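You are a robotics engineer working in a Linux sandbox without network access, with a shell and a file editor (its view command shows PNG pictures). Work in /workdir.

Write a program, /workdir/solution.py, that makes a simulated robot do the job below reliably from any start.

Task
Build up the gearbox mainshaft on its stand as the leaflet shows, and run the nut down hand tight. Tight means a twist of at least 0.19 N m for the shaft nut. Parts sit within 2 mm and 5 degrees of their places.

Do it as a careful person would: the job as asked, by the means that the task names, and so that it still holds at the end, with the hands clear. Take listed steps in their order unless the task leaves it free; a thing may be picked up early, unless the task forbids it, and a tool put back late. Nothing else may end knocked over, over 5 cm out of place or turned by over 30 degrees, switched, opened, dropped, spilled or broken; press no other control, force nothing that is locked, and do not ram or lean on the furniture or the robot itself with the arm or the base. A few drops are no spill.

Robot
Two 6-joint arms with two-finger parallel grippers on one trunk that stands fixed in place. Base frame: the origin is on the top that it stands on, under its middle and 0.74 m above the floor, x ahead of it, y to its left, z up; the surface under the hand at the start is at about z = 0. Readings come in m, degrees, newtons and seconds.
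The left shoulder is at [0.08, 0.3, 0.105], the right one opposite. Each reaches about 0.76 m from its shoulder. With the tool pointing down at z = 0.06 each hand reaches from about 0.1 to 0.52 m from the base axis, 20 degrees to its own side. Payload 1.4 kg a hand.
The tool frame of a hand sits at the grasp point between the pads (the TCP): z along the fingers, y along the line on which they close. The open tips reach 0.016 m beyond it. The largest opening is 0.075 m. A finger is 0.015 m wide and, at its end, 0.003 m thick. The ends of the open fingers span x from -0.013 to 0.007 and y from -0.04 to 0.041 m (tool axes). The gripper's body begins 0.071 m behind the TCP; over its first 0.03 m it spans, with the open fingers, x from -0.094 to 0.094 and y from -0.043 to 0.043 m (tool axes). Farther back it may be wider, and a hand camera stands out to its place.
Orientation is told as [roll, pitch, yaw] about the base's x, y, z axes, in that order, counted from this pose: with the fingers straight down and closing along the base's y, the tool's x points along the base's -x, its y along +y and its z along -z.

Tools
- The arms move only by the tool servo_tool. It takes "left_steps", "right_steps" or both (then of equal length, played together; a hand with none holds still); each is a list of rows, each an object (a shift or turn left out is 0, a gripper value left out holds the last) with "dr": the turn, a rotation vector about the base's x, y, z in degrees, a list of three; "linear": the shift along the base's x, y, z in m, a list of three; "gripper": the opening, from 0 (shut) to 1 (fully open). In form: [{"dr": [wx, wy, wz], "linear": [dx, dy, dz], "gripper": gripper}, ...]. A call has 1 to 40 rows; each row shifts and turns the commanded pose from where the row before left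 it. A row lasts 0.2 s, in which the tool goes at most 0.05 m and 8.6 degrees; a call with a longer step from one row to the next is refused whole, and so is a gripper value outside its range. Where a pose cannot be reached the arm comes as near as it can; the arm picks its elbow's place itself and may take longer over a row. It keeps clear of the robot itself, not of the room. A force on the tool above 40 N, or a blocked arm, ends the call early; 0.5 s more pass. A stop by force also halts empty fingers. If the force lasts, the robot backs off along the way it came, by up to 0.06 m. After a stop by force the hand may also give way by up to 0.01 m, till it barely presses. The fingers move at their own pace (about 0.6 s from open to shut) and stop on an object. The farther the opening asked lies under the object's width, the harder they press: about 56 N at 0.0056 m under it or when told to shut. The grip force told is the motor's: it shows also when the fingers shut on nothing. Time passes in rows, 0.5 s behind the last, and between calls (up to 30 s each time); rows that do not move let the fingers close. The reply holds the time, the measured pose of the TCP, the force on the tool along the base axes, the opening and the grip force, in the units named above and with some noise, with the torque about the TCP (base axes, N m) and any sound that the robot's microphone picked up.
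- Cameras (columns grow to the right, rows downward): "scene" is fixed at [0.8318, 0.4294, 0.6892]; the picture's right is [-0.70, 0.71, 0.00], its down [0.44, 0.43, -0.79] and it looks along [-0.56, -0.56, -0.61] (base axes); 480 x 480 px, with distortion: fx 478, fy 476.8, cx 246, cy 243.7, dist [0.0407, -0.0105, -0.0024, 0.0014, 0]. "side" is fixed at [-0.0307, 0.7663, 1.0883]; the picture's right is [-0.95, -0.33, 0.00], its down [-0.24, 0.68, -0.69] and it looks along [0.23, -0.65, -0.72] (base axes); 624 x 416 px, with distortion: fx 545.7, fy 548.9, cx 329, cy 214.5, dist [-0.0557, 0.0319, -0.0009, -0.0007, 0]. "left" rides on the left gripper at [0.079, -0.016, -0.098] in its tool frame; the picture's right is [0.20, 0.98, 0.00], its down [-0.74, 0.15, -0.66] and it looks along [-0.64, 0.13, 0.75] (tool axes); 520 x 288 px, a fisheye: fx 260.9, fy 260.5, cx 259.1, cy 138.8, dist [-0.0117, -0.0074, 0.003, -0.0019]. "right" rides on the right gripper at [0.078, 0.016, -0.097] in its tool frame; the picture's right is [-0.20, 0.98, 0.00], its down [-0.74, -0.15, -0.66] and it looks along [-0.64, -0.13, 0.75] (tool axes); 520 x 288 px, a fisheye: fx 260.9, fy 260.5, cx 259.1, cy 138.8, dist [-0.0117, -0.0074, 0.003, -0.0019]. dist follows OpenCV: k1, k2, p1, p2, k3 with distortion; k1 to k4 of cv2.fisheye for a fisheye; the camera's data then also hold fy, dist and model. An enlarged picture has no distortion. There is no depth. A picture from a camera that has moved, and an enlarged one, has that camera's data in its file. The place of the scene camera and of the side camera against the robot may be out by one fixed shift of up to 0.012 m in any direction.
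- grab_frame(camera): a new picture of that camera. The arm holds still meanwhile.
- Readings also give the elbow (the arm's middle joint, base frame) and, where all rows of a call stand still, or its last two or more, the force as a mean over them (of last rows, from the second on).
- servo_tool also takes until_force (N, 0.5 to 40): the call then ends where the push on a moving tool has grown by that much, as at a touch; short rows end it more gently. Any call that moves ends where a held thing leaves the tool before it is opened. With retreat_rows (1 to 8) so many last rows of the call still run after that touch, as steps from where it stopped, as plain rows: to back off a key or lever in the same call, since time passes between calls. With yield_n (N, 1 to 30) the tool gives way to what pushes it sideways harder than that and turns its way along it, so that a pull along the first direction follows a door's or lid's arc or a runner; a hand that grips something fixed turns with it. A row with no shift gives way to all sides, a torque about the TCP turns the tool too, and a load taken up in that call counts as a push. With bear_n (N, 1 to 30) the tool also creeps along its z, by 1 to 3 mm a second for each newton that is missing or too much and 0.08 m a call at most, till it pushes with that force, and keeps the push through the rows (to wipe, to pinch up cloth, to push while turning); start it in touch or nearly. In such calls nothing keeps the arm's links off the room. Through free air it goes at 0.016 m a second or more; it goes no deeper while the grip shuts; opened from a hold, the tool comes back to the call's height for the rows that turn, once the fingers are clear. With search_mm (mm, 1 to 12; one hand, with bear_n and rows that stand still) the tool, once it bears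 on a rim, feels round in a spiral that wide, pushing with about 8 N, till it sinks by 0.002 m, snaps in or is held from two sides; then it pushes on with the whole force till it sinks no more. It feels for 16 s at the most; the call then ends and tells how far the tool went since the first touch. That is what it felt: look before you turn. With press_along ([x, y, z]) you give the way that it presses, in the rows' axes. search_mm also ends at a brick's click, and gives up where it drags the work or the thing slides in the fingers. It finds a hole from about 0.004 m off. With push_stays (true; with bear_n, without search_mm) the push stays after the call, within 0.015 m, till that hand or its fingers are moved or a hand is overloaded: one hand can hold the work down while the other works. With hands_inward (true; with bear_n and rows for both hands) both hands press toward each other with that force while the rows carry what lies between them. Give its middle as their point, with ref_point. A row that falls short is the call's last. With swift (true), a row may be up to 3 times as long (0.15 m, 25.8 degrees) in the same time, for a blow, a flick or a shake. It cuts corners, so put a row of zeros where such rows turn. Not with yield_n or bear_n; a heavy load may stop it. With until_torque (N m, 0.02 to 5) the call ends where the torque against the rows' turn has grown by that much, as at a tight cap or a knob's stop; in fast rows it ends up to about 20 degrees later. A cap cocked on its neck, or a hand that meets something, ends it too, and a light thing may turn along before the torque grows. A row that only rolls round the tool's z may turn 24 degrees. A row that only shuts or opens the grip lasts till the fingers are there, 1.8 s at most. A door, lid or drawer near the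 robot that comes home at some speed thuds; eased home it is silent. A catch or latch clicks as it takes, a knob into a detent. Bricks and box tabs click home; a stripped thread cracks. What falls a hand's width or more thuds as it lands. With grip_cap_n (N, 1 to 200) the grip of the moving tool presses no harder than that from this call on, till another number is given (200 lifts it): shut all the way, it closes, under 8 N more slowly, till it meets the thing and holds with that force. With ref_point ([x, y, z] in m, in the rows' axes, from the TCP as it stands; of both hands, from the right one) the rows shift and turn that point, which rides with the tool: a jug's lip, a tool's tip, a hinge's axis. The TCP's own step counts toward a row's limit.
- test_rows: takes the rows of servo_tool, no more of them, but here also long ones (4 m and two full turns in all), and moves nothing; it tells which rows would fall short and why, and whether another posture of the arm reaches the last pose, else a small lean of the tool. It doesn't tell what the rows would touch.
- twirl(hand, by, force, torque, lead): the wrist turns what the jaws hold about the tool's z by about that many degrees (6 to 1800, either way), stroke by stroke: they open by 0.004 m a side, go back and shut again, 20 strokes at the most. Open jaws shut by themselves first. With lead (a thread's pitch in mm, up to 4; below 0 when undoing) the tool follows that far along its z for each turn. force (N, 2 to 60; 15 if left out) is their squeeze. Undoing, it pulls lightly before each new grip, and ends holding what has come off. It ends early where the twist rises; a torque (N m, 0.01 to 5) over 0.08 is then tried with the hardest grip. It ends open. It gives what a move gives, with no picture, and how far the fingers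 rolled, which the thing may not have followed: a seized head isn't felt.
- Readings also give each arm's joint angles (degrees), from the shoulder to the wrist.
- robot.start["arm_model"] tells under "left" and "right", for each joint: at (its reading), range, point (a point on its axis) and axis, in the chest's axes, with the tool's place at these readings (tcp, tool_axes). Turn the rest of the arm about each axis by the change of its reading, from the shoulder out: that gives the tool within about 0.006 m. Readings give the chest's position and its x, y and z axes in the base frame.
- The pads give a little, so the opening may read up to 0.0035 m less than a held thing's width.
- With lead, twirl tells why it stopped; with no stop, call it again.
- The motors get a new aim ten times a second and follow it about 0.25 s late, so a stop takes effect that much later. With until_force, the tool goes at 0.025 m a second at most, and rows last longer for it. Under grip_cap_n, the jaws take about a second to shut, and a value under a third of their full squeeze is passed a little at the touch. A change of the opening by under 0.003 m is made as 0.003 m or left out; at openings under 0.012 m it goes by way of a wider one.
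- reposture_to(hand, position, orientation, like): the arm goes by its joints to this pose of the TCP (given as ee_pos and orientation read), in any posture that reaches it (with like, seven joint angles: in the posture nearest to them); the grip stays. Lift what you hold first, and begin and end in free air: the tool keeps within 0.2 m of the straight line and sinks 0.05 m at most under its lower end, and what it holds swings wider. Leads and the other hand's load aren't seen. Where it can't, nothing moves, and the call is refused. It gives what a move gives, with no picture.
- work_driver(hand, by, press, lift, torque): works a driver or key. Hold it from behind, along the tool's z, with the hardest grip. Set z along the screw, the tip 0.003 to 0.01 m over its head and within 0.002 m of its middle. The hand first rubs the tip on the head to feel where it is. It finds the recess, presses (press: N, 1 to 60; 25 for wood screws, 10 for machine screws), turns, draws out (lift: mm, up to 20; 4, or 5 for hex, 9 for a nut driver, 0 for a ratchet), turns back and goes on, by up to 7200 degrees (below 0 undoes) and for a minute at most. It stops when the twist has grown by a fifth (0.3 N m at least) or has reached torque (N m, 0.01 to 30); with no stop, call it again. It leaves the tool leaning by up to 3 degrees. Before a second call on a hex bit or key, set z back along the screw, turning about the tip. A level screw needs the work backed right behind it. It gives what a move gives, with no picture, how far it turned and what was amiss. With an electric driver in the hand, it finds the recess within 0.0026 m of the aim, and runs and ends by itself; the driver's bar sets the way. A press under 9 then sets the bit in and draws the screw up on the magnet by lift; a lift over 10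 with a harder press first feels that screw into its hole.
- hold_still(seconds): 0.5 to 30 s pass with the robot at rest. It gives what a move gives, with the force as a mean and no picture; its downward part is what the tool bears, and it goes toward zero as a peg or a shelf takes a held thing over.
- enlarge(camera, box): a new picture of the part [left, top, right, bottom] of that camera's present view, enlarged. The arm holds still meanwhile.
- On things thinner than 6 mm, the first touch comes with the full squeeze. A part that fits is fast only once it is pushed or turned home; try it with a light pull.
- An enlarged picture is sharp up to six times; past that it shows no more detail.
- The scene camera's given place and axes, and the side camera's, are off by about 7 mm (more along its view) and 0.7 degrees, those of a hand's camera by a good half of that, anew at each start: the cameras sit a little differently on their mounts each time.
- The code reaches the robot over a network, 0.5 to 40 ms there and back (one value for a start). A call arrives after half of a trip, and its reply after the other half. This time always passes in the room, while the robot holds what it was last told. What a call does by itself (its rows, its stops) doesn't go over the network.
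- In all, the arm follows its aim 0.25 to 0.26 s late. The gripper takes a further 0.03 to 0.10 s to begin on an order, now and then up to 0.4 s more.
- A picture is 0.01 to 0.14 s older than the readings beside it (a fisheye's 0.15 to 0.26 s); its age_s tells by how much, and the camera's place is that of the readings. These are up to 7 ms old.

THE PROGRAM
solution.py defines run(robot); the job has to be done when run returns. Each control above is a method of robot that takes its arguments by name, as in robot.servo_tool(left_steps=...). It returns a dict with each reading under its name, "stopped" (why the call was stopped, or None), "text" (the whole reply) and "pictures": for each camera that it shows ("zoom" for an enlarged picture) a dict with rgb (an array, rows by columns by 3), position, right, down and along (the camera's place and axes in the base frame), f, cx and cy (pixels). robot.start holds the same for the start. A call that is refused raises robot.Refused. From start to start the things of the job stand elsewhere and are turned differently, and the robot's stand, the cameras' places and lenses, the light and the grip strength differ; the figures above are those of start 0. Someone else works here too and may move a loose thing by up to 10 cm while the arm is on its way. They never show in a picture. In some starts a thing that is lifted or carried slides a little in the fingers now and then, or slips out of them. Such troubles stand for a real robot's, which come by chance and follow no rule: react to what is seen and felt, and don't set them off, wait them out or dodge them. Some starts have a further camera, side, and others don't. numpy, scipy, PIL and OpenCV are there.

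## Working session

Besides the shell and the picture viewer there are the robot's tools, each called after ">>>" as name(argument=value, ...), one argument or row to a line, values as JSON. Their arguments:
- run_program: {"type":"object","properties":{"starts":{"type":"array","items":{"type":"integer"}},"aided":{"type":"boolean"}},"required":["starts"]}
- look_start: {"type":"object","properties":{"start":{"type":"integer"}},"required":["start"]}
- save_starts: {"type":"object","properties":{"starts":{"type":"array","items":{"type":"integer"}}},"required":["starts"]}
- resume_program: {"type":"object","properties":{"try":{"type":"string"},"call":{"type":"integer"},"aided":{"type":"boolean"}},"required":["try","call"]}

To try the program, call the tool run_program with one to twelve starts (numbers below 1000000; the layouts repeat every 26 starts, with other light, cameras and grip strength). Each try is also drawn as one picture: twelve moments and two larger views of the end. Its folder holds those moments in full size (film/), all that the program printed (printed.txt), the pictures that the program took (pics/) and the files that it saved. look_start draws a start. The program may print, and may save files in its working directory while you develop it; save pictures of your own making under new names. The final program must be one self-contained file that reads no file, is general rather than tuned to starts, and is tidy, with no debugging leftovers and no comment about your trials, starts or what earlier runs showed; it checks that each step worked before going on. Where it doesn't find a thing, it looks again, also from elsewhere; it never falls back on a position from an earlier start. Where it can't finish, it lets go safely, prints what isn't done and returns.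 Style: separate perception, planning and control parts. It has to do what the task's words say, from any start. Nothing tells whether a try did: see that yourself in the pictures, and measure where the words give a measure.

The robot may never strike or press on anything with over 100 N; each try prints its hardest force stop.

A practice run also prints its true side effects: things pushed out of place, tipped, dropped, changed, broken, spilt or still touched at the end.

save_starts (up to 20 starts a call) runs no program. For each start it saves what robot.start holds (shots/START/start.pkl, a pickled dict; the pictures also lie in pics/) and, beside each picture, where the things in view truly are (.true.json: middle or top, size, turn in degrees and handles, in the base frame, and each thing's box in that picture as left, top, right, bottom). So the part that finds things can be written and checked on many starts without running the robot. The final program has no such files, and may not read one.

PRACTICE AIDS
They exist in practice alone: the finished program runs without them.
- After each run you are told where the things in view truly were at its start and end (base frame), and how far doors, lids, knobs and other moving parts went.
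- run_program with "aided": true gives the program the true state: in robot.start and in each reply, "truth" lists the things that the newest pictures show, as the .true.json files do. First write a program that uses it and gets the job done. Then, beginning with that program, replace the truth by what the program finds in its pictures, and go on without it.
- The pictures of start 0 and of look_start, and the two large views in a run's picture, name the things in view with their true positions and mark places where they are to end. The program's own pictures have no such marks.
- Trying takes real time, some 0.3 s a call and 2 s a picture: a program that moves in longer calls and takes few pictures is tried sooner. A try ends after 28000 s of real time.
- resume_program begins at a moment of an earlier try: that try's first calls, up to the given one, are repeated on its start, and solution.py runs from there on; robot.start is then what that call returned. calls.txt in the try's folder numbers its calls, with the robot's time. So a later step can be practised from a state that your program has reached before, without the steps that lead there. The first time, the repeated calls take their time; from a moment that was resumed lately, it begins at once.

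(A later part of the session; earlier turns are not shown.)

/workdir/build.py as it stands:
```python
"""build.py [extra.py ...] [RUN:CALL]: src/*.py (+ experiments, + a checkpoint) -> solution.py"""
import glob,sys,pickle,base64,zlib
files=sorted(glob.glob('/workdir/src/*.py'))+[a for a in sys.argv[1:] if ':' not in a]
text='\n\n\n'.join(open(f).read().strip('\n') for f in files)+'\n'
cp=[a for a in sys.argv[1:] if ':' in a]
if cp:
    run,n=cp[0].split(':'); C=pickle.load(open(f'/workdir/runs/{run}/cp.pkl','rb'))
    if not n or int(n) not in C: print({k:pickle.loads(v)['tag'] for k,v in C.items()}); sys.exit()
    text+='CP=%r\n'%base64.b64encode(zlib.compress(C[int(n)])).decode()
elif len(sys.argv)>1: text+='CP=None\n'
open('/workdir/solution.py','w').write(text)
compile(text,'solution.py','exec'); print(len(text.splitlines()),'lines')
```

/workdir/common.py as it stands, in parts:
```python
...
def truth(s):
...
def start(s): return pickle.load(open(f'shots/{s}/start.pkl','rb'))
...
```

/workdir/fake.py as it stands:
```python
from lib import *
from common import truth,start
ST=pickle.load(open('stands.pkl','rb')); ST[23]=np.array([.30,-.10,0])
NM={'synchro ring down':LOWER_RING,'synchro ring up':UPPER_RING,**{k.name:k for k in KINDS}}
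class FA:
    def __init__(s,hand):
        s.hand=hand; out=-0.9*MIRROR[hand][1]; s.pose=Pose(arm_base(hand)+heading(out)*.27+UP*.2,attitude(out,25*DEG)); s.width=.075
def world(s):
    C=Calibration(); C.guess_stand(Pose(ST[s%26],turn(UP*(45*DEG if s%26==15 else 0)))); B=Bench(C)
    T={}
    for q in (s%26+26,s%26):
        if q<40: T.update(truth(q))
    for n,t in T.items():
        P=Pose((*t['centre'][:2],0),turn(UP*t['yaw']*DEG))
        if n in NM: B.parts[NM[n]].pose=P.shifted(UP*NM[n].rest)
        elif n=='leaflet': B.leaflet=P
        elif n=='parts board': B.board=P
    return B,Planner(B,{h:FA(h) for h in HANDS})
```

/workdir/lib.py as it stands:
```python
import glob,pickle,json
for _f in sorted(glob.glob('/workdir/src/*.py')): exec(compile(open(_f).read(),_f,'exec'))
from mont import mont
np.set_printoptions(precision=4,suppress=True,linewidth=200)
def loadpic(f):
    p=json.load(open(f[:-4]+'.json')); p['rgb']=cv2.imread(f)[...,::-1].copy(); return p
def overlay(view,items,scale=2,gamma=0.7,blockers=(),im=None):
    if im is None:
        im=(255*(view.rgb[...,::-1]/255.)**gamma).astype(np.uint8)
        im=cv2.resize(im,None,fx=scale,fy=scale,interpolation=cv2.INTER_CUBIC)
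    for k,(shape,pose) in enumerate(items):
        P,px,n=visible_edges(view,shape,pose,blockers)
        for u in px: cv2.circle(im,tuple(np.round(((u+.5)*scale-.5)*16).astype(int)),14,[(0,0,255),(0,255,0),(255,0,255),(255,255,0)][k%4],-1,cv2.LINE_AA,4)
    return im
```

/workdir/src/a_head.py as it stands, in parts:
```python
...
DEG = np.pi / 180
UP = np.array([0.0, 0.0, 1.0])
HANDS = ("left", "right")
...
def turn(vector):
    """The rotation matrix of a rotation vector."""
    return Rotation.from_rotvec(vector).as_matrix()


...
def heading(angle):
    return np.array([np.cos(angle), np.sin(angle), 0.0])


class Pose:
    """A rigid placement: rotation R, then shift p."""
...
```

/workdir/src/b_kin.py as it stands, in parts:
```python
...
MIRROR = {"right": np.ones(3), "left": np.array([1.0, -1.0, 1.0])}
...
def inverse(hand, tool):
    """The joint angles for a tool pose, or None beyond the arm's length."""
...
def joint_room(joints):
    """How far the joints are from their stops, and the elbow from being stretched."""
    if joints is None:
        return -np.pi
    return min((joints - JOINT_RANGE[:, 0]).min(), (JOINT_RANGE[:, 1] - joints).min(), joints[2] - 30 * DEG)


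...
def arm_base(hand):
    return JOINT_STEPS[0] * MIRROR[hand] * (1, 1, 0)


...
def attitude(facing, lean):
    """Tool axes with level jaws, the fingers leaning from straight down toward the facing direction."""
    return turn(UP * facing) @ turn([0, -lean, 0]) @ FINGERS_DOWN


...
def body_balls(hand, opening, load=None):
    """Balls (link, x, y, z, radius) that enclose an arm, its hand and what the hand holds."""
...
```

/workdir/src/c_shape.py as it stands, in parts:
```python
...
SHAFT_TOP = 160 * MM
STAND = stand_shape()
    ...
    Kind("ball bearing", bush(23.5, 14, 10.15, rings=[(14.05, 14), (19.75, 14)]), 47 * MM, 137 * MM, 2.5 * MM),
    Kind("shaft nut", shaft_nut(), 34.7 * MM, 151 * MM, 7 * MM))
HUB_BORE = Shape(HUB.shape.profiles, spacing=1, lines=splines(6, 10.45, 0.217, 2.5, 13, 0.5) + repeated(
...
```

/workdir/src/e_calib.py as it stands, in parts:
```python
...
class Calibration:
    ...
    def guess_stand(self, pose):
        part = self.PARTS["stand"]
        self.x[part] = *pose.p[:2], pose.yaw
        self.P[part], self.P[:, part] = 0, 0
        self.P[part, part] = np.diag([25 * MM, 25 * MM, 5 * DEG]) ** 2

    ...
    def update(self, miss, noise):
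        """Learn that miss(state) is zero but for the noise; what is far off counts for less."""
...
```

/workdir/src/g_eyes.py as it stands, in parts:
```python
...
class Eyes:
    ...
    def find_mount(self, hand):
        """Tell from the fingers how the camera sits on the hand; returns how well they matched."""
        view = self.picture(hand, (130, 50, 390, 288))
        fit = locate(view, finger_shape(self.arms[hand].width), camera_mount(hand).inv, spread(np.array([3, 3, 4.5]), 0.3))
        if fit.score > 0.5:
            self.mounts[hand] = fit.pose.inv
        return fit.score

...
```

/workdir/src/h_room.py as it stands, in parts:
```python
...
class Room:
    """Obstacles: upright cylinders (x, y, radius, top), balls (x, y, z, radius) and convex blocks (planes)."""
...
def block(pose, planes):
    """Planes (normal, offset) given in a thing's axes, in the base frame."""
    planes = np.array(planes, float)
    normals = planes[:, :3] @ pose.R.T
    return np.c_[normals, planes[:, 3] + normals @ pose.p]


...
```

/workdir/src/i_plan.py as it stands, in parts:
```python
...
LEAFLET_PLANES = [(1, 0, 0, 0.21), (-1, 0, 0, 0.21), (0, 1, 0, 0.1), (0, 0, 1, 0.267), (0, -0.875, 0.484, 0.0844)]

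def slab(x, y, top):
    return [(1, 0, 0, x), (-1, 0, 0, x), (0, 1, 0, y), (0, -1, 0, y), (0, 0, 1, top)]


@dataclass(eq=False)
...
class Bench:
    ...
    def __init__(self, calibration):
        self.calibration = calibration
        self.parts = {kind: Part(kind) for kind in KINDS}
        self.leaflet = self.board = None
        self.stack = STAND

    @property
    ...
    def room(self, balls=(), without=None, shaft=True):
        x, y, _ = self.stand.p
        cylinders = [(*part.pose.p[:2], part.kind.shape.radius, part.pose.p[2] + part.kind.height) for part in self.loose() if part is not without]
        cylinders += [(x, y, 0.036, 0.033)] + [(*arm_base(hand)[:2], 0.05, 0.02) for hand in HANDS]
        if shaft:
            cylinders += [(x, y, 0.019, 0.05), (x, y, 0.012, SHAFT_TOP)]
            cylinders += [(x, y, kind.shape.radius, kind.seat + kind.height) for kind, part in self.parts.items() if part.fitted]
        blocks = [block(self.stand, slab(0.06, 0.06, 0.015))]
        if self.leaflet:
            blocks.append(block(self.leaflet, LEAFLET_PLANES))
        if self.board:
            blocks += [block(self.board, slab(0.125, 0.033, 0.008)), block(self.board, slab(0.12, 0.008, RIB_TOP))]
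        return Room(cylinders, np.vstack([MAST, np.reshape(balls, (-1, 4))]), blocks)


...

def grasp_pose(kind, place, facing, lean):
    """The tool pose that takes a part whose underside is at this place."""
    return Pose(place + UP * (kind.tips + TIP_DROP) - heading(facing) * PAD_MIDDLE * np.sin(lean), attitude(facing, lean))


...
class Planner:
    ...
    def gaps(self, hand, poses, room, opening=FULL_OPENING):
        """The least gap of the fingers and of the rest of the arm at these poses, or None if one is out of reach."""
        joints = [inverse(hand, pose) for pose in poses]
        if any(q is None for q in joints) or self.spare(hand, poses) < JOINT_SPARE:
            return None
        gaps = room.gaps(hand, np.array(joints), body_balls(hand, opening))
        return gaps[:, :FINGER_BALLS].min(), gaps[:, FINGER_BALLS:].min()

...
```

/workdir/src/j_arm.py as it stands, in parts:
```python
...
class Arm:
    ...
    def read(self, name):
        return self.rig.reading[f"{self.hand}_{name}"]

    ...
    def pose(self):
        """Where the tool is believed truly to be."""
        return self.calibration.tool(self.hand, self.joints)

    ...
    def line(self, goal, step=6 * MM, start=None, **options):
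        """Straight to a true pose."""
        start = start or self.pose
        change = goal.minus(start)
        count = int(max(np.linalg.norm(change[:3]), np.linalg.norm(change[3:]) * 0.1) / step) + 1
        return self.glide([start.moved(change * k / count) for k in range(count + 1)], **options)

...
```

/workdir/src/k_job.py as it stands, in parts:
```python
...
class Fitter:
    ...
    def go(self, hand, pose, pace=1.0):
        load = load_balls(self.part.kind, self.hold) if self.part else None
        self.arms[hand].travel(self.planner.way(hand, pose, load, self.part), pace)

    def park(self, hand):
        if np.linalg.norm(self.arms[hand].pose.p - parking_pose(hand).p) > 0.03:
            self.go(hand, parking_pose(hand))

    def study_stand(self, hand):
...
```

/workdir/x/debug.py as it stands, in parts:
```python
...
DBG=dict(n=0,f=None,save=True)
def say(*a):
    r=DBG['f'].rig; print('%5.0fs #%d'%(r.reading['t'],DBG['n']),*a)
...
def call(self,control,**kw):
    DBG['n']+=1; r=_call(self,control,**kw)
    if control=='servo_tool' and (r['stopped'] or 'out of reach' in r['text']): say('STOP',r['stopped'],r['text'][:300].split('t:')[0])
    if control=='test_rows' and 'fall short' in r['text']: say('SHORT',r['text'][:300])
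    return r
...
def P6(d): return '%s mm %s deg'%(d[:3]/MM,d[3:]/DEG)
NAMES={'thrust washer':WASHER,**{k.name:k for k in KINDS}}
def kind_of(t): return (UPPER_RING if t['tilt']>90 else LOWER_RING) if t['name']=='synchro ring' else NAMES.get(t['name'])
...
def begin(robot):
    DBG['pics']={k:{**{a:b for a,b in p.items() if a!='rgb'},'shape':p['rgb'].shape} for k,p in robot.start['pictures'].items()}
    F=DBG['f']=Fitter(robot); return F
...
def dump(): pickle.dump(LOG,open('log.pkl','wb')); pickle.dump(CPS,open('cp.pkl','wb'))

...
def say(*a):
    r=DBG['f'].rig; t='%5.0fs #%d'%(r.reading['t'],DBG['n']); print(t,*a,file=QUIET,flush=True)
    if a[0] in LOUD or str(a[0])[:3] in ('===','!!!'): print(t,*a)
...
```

View /workdir/v/a.png

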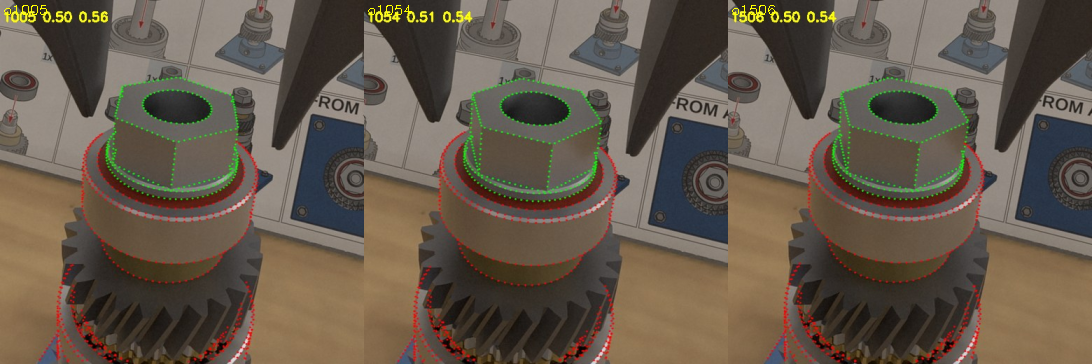

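```bash
cd /workdir && cat > t31.py <<'E'
from fake import *
# leaflet extents
lo=[]
for s in range(26):
    B,P=world(s); L=B.leaflet
    if L is None: print(s,'no leaflet'); continue
    c=L(np.array([(x,y,z) for x in (-.21,.21) for y,z in ((-.0965,0),(.05,.265))]))
    lo.append((s,c[c[:,2]<.01,0].min(),c[c[:,2]>.01,0].min(),L.p[1],L.yaw/DEG))
print(np.array(lo).T.round(2))
for z in (.2,.24,.28):
    row=[]
    for r in (.12,.16,.2,.25,.3,.35):
        ok=[l for l in range(-10,60,5) if (lambda q: joint_room(q)>5*DEG and Room([],[]).gaps('right',q,body_balls('right',.075)).min()>.015)(inverse('right',Pose(arm_base('right')+heading(0)*r+UP*z,attitude(0,l*DEG))))]
        row.append((r,ok[0] if ok else None))
    print(z,row)
p=loadpic(sorted(glob.glob('runs/011_start1/pics/*.png'))[0]); 
for f in sorted(glob.glob('runs/011_start1/pics/*.png'))[:8]: p=loadpic(f); print(f,p['rgb'].shape,p['f'],p['cx'],p['cy'])
allp=np.array([p.pose.p for s in range(26) for p in world(s)[0].parts.values() if p.pose is not None]); print(len(allp))
im=np.full((700,1300,3),255,np.uint8)
for p in allp: cv2.circle(im,(int(650-p[1]*1000),int(690-p[0]*1000)),4,(0,0,0) if p[2]==0 else (0,0,255),-1)
for s in range(26):
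    L=world(s)[0].leaflet
    if L: c=L(np.array([(-.21,-.0965,0),(.21,-.0965,0)])); cv2.line(im,*[(int(650-q[1]*1000),int(690-q[0]*1000)) for q in c],(255,0,0),1)
for h in HANDS: p=arm_base(h); cv2.circle(im,(int(650-p[1]*1000),int(690-p[0]*1000)),50,(0,128,0),2)
cv2.imwrite('v/a.png',im)
E
python3 t31.py
```

```text
17 no leaflet
[[   0.      1.      2.      3.      4.      5.      6.      7.      8.      9.     10.     11.     12.     13.     14.     15.     16.     18.     19.     20.     21.     22.     23.     24.
    25.  ]
 [   0.48    0.45    0.48    0.49    0.49    0.5     0.49    0.47    0.49    0.45    0.46    0.48    0.49    0.48    0.5     0.35    0.49    0.48    0.43    0.5     0.5     0.43    0.45    0.51
     0.48]
 [   0.62    0.59    0.62    0.63    0.64    0.65    0.64    0.62    0.63    0.59    0.61    0.62    0.63    0.63    0.64    0.47    0.63    0.63    0.57    0.64    0.65    0.58    0.6     0.65
     0.63]
 [  -0.2     0.1    -0.15   -0.07   -0.02   -0.19   -0.03   -0.06   -0.1    -0.2    -0.07   -0.03   -0.18   -0.19   -0.05   -0.08   -0.14   -0.07    0.14   -0.07   -0.06   -0.01    0.1    -0.21
    -0.22]
 [-100.    -88.    -81.    -93.    -90.    -93.    -94.    -91.   -100.   -104.    -86.    -76.    -99.    -79.    -86.   -129.    -84.    -80.    -90.    -99.    -92.    -87.    -78.    -87.
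   -81.  ]]
0.2 [(0.12, None), (0.16, 20), (0.2, 15), (0.25, 15), (0.3, 15), (0.35, 15)]
0.24 [(0.12, 40), (0.16, 30), (0.2, 25), (0.25, 25), (0.3, 20), (0.35, 25)]
0.28 [(0.12, 45), (0.16, 40), (0.2, 35), (0.25, 30), (0.3, 30), (0.35, 30)]
runs/011_start1/pics/000_left.png (288, 520, 3) 260.9 259.1 138.8
runs/011_start1/pics/000_right.png (288, 520, 3) 260.9 259.1 138.8
runs/011_start1/pics/000_scene.png (480, 480, 3) 506.4 246.0 243.7
runs/011_start1/pics/000_side.png (416, 624, 3) 417.6 329.0 214.5
runs/011_start1/pics/001_zoom.png (520, 520, 3) 411.8 257.6 191.0
runs/011_start1/pics/002_zoom.png (520, 520, 3) 411.8 257.6 191.0
runs/011_start1/pics/010_zoom.png (520, 520, 3) 543.4 317.0 355.6
runs/011_start1/pics/014_zoom.png (520, 520, 3) 553.1 313.4 361.8
312
```

View /workdir/v/a.png

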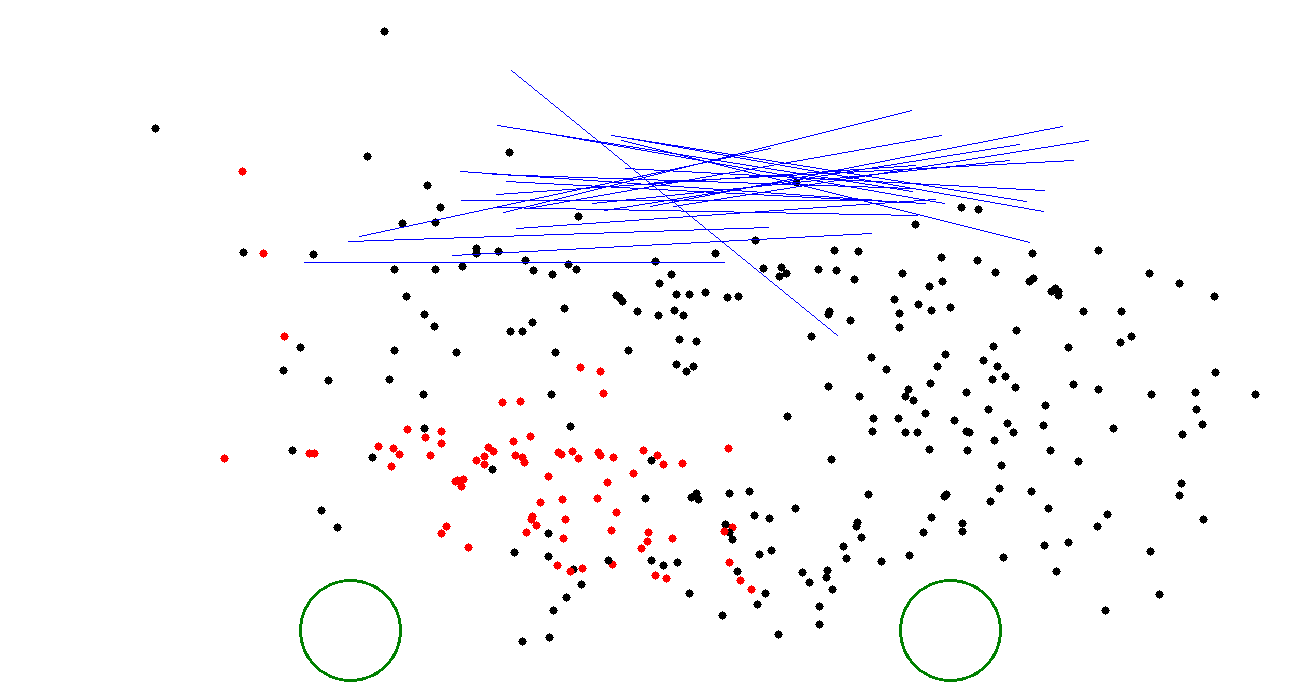

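```bash
cd /workdir && df -h . | tail -1 && du -sh runs && python3 - <<'E'
import pickle,numpy as np
ST=pickle.load(open('stands.pkl','rb')); ST[23]=np.array([.3,-.1,0])
from common import truth
T={}
for s in range(26):
    t=truth(s); t.update(truth(s+26) if s+26<40 else {})
    for n in ('parts board','thrust washer','shaft nut','spacer'):
        if n in t: T[n,round(t[n]['centre'][0],3),round(t[n]['centre'][1],3)]=(round(ST[s][0],3),round(ST[s][1],3),45 if s==15 else 0)
open('x/table.py','w').write('TABLE=%r\n'%{(k[0],float(k[1]),float(k[2])):tuple(map(float,v)) for k,v in T.items()})
p='src/i_plan.py'; s=open(p).read()
s=s.replace('''        if self.leaflet:
            blocks.append(block(self.leaflet, LEAFLET_PLANES))
''','''        blocks.append(block(self.leaflet, LEAFLET_PLANES) if self.leaflet else UNSEEN_BACK)
        if self.unseen:
            blocks.append(np.array([(0, 0, 1, self.unseen)]))
''')
s=s.replace("        self.stack = STAND\n","        self.stack, self.unseen = STAND, SHAFT_TOP\n")
s=s.replace("\n\n\ndef slab(","\nUNSEEN_BACK = np.array([(-0.875, 0, 0.484, -0.32), (0, 0, 1, 0.267)])\n\n\ndef slab(")
s=s.replace('''def grasp_pose(''','''def lookout_poses(hand, near):
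    """Tool poses from which the hand's camera overlooks the bench, far out or near the arm's base."""
    reach, height, lean = (0.18, 0.11, 5 * DEG) if near else (0.2, 0.21, 25 * DEG)
    azimuths = np.array([85, 35, -15, -65] if near else [80, 40, 0, -45]) * DEG * MIRROR[hand][1]
    return [Pose(arm_base(hand) + heading(a) * reach + UP * height, attitude(a, lean)) for a in azimuths]


def grasp_pose(''')
open(p,'w').write(s)
E
cat > x/survey.py <<'E'
def run(robot):
    F=begin(robot); B=F.bench; DBG['save']=False; out=[]
    g=next(TABLE[k] for t in robot.start['truth'] for k in [(t['name'],round(t['centre'][0],3),round(t['centre'][1],3))] if k in TABLE)
    F.calibration.guess_stand(Pose((g[0],g[1],0),turn(UP*g[2]*DEG)))
    def shoot(h,tag):
        pics=[F.rig.call('grab_frame',camera=h)['pictures'][h]]+[F.rig.call('enlarge',camera=h,box=[x,0,x+180,180])['pictures']['zoom'] for x in (0,170,340)]
        pics=[{**p,'rgb':cv2.imencode('.jpg',p['rgb'],[1,95])[1]} for p in pics]
        out.append(dict(tag=tag,hand=h,pics=pics,joints=F.arms[h].joints,width=F.arms[h].width,x=F.calibration.x.copy(),P=F.calibration.P.copy()))
    for h in HANDS:
        F.eyes.find_mount(h); a=F.arms[h]; a.line(Pose(a.pose.p+(-.12,0,.1),attitude(0,25*DEG)),.015,free=True); F.park(h)
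    for h in HANDS:
        B.unseen=SHAFT_TOP; F.go(h,lookout_poses(h,False)[1]); shoot(h,'first'); B.unseen=.045
        F.study_stand(h)
        for near in (False,True):
            for P in lookout_poses(h,near):
                try: F.go(h,P); shoot(h,'near' if near else 'far')
                except Trouble as t: say('!!!',t)
        F.park(h)
    pickle.dump(dict(shots=out,x=F.calibration.x,P=F.calibration.P,mounts={h:(m.p,m.R) for h,m in F.eyes.mounts.items()},truth=robot.start['truth']),open('survey.pkl','wb'))
E
python3 build.py x/debug.py x/table.py x/survey.py
```

```text
/dev/vda        252G  2.4G   79G   3% /
652M	runs
1657 lines
```

>>> run_program(
  starts=[0,15,23],
  aided=true,
)

```text
start 0: the program ran to its end; ended at 100 s after 137 calls; force stops 0; side effects: none; picture: runs/021_start0/film.png
truly, at the start (base frame, m): thrust washer middle [0.238, 0.092, 0.019], turned -89.0 degrees; large needle bearing middle [0.383, -0.3, 0.014], turned 83.0 degrees; large gear middle [0.467, 0.248, 0.014], turned 52.0 degrees; synchro ring middle [0.24, 0.007, 0.02], turned -89.0 degrees; synchro hub middle [0.148, -0.418, 0.008], turned 106.0 degrees; selector sleeve middle [0.389, 0.028, 0.012], turned 173.0 degrees; synchro ring middle [0.242, -0.078, 0.02], turned -89.0 degrees; small needle bearing middle [0.417, -0.136, 0.013], turned -39.0 degrees; small gear middle [0.402, -0.405, 0.013], turned -116.0 degrees; spacer middle [0.258, -0.319, 0.006], turned -91.0 degrees; ball bearing middle [0.167, -0.312, 0.007], turned 134.0 degrees; shaft nut middle [0.121, 0.077, 0.008], turned -107.0 degrees; leaflet middle [0.61, -0.203, 0.133], turned -100.0 degrees; parts board middle [0.24, 0.007, 0.008], turned -89.0 degrees
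truly, at the end (base frame, m): thrust washer middle [0.238, 0.092, 0.019], turned -89.0 degrees; large needle bearing middle [0.383, -0.3, 0.014], turned 83.0 degrees; large gear middle [0.467, 0.248, 0.014], turned 52.0 degrees; synchro ring middle [0.24, 0.007, 0.02], turned -89.0 degrees; synchro hub middle [0.148, -0.418, 0.008], turned 106.0 degrees; selector sleeve middle [0.389, 0.028, 0.012], turned 173.0 degrees; synchro ring middle [0.242, -0.078, 0.02], turned -89.0 degrees; small needle bearing middle [0.417, -0.136, 0.013], turned -39.0 degrees; small gear middle [0.402, -0.405, 0.013], turned -116.0 degrees; spacer middle [0.258, -0.319, 0.006], turned -91.0 degrees; ball bearing middle [0.167, -0.312, 0.007], turned 134.0 degrees; shaft nut middle [0.121, 0.077, 0.008], turned -107.0 degrees

start 15: the program crashed; ended at 13 s after 10 calls; force stops 0; side effects: none; picture: runs/021_start15/film.png
truly, at the start (base frame, m): thrust washer middle [0.519, 0.408, 0.019], turned -166.0 degrees; large needle bearing middle [0.264, 0.08, 0.014], turned -105.0 degrees; large gear middle [0.659, 0.266, 0.014], turned 98.0 degrees; synchro ring middle [0.437, 0.387, 0.02], turned -166.0 degrees; synchro hub middle [0.468, 0.215, 0.008], turned -99.0 degrees; selector sleeve middle [0.538, 0.141, 0.012], turned 162.0 degrees; synchro ring middle [0.354, 0.366, 0.02], turned -166.0 degrees; small needle bearing middle [0.233, 0.278, 0.013], turned -131.0 degrees; small gear middle [0.13, 0.042, 0.013], turned -123.0 degrees; spacer middle [0.075, -0.072, 0.006], turned 118.0 degrees; ball bearing middle [0.319, -0.036, 0.007], turned -123.0 degrees; shaft nut middle [0.562, 0.495, 0.008], turned 37.0 degrees; parts board middle [0.437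, 0.387, 0.008], turned -166.0 degrees; leaflet middle [0.562, -0.085, 0.133], turned -129.0 degrees
truly, at the end (base frame, m): thrust washer middle [0.519, 0.408, 0.019], turned -166.0 degrees; large needle bearing middle [0.264, 0.08, 0.014], turned -105.0 degrees; large gear middle [0.659, 0.266, 0.014], turned 98.0 degrees; synchro ring middle [0.437, 0.387, 0.02], turned -166.0 degrees; synchro hub middle [0.468, 0.215, 0.008], turned -99.0 degrees; selector sleeve middle [0.538, 0.141, 0.012], turned 162.0 degrees; synchro ring middle [0.354, 0.366, 0.02], turned -166.0 degrees; small needle bearing middle [0.233, 0.278, 0.013], turned -131.0 degrees; small gear middle [0.13, 0.042, 0.013], turned -123.0 degrees; spacer middle [0.075, -0.072, 0.006], turned 118.0 degrees; ball bearing middle [0.319, -0.036, 0.007], turned -123.0 degrees; shaft nut middle [0.562, 0.495, 0.008], turned 37.0 degrees; parts board middle [0.437, 0.387, 0.008], turned -166.0 degrees
   13s #10 STOP stopped in row 16 (right hand): the arm was blocked; the commanded pose is now the measured one 
Traceback (most recent call last):
  File "solution.py", line 1647, in run
    F.eyes.find_mount(h); a=F.arms[h]; a.line(Pose(a.pose.p+(-.12,0,.1),attitude(0,25*DEG)),.015,free=True); F.park(h)
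                                                                                                             ~~~~~~^^^
  File "solution.py", line 1389, in park
    self.go(hand, parking_pose(hand))
    ~~~~~~~^^^^^^^^^^^^^^^^^^^^^^^^^^
  File "solution.py", line 1385, in go
    self.arms[hand].travel(self.planner.way(hand, pose, load, self.part), pace)
    ~~~~~~~~~~~~~~~~~~~~~~^^^^^^^^^^^^^^^^^^^^^^^^^^^^^^^^^^^^^^^^^^^^^^^^^^^^^
  File "solution.py", line 1292, in travel
    raise Trouble(f"the {self.hand} arm was stopped on its way ({stop})")
<run_path>.Trouble: the right arm was stopped on its way (stopped in row 16 (right hand): the arm was blocked; the commanded pose is now the measured one)

start 23: the program ran to its end; ended at 97 s after 140 calls; force stops 0; side effects: none; picture: runs/021_start23/film.png
truly, at the start (base frame, m): thrust washer middle [0.237, 0.336, 0.019], turned -91.0 degrees; large needle bearing middle [0.119, -0.087, 0.014], turned -78.0 degrees; large gear middle [0.359, 0.128, 0.014], turned 18.0 degrees; synchro ring middle [0.236, 0.251, 0.02], turned -91.0 degrees; synchro hub middle [0.394, -0.088, 0.008], turned 79.0 degrees; selector sleeve middle [0.053, 0.101, 0.012], turned -32.0 degrees; synchro ring middle [0.234, 0.166, 0.02], turned -91.0 degrees; small needle bearing middle [0.192, 0.005, 0.013], turned -123.0 degrees; small gear middle [0.272, -0.223, 0.013], turned -124.0 degrees; spacer middle [0.324, -0.347, 0.006], turned 178.0 degrees; ball bearing middle [0.376, -0.178, 0.007], turned -85.0 degrees; shaft nut middle [0.32, 0.367, 0.008], turned -80.0 degrees; parts board middle [0.236, 0.251, 0.008], turned -91.0 degrees; leaflet middle [0.592, 0.105, 0.133], turned -78.0 degrees
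truly, at the end (base frame, m): thrust washer middle [0.237, 0.336, 0.019], turned -91.0 degrees; large needle bearing middle [0.119, -0.087, 0.014], turned -78.0 degrees; large gear middle [0.359, 0.128, 0.014], turned 18.0 degrees; synchro ring middle [0.236, 0.251, 0.02], turned -91.0 degrees; synchro hub middle [0.394, -0.088, 0.008], turned 79.0 degrees; selector sleeve middle [0.053, 0.101, 0.012], turned -32.0 degrees; synchro ring middle [0.234, 0.166, 0.02], turned -91.0 degrees; small needle bearing middle [0.192, 0.005, 0.013], turned -123.0 degrees; small gear middle [0.272, -0.223, 0.013], turned -124.0 degrees; spacer middle [0.324, -0.347, 0.006], turned 178.0 degrees; ball bearing middle [0.376, -0.178, 0.007], turned -85.0 degrees; shaft nut middle [0.32, 0.367, 0.008], turned -80.0 degrees; parts board middle [0.236, 0.251, 0.008], turned -91.0 degrees
```

View /workdir/runs/021_start15/film.png

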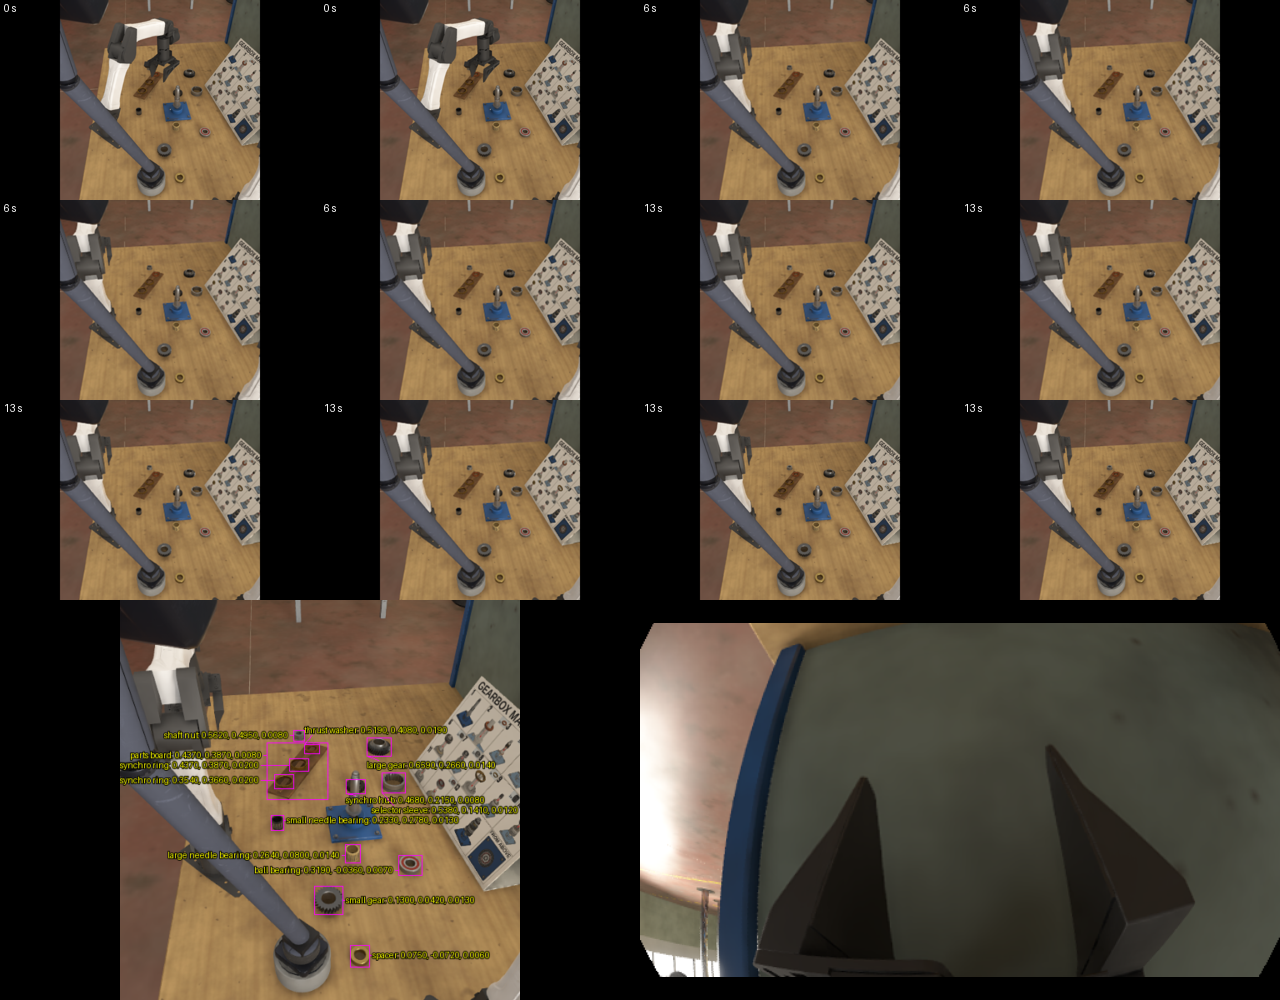

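```bash
cd /workdir; cat runs/021_start15/trace.txt
```

```text
   13s #10 STOP stopped in row 16 (right hand): the arm was blocked; the commanded pose is now the measured one 
```

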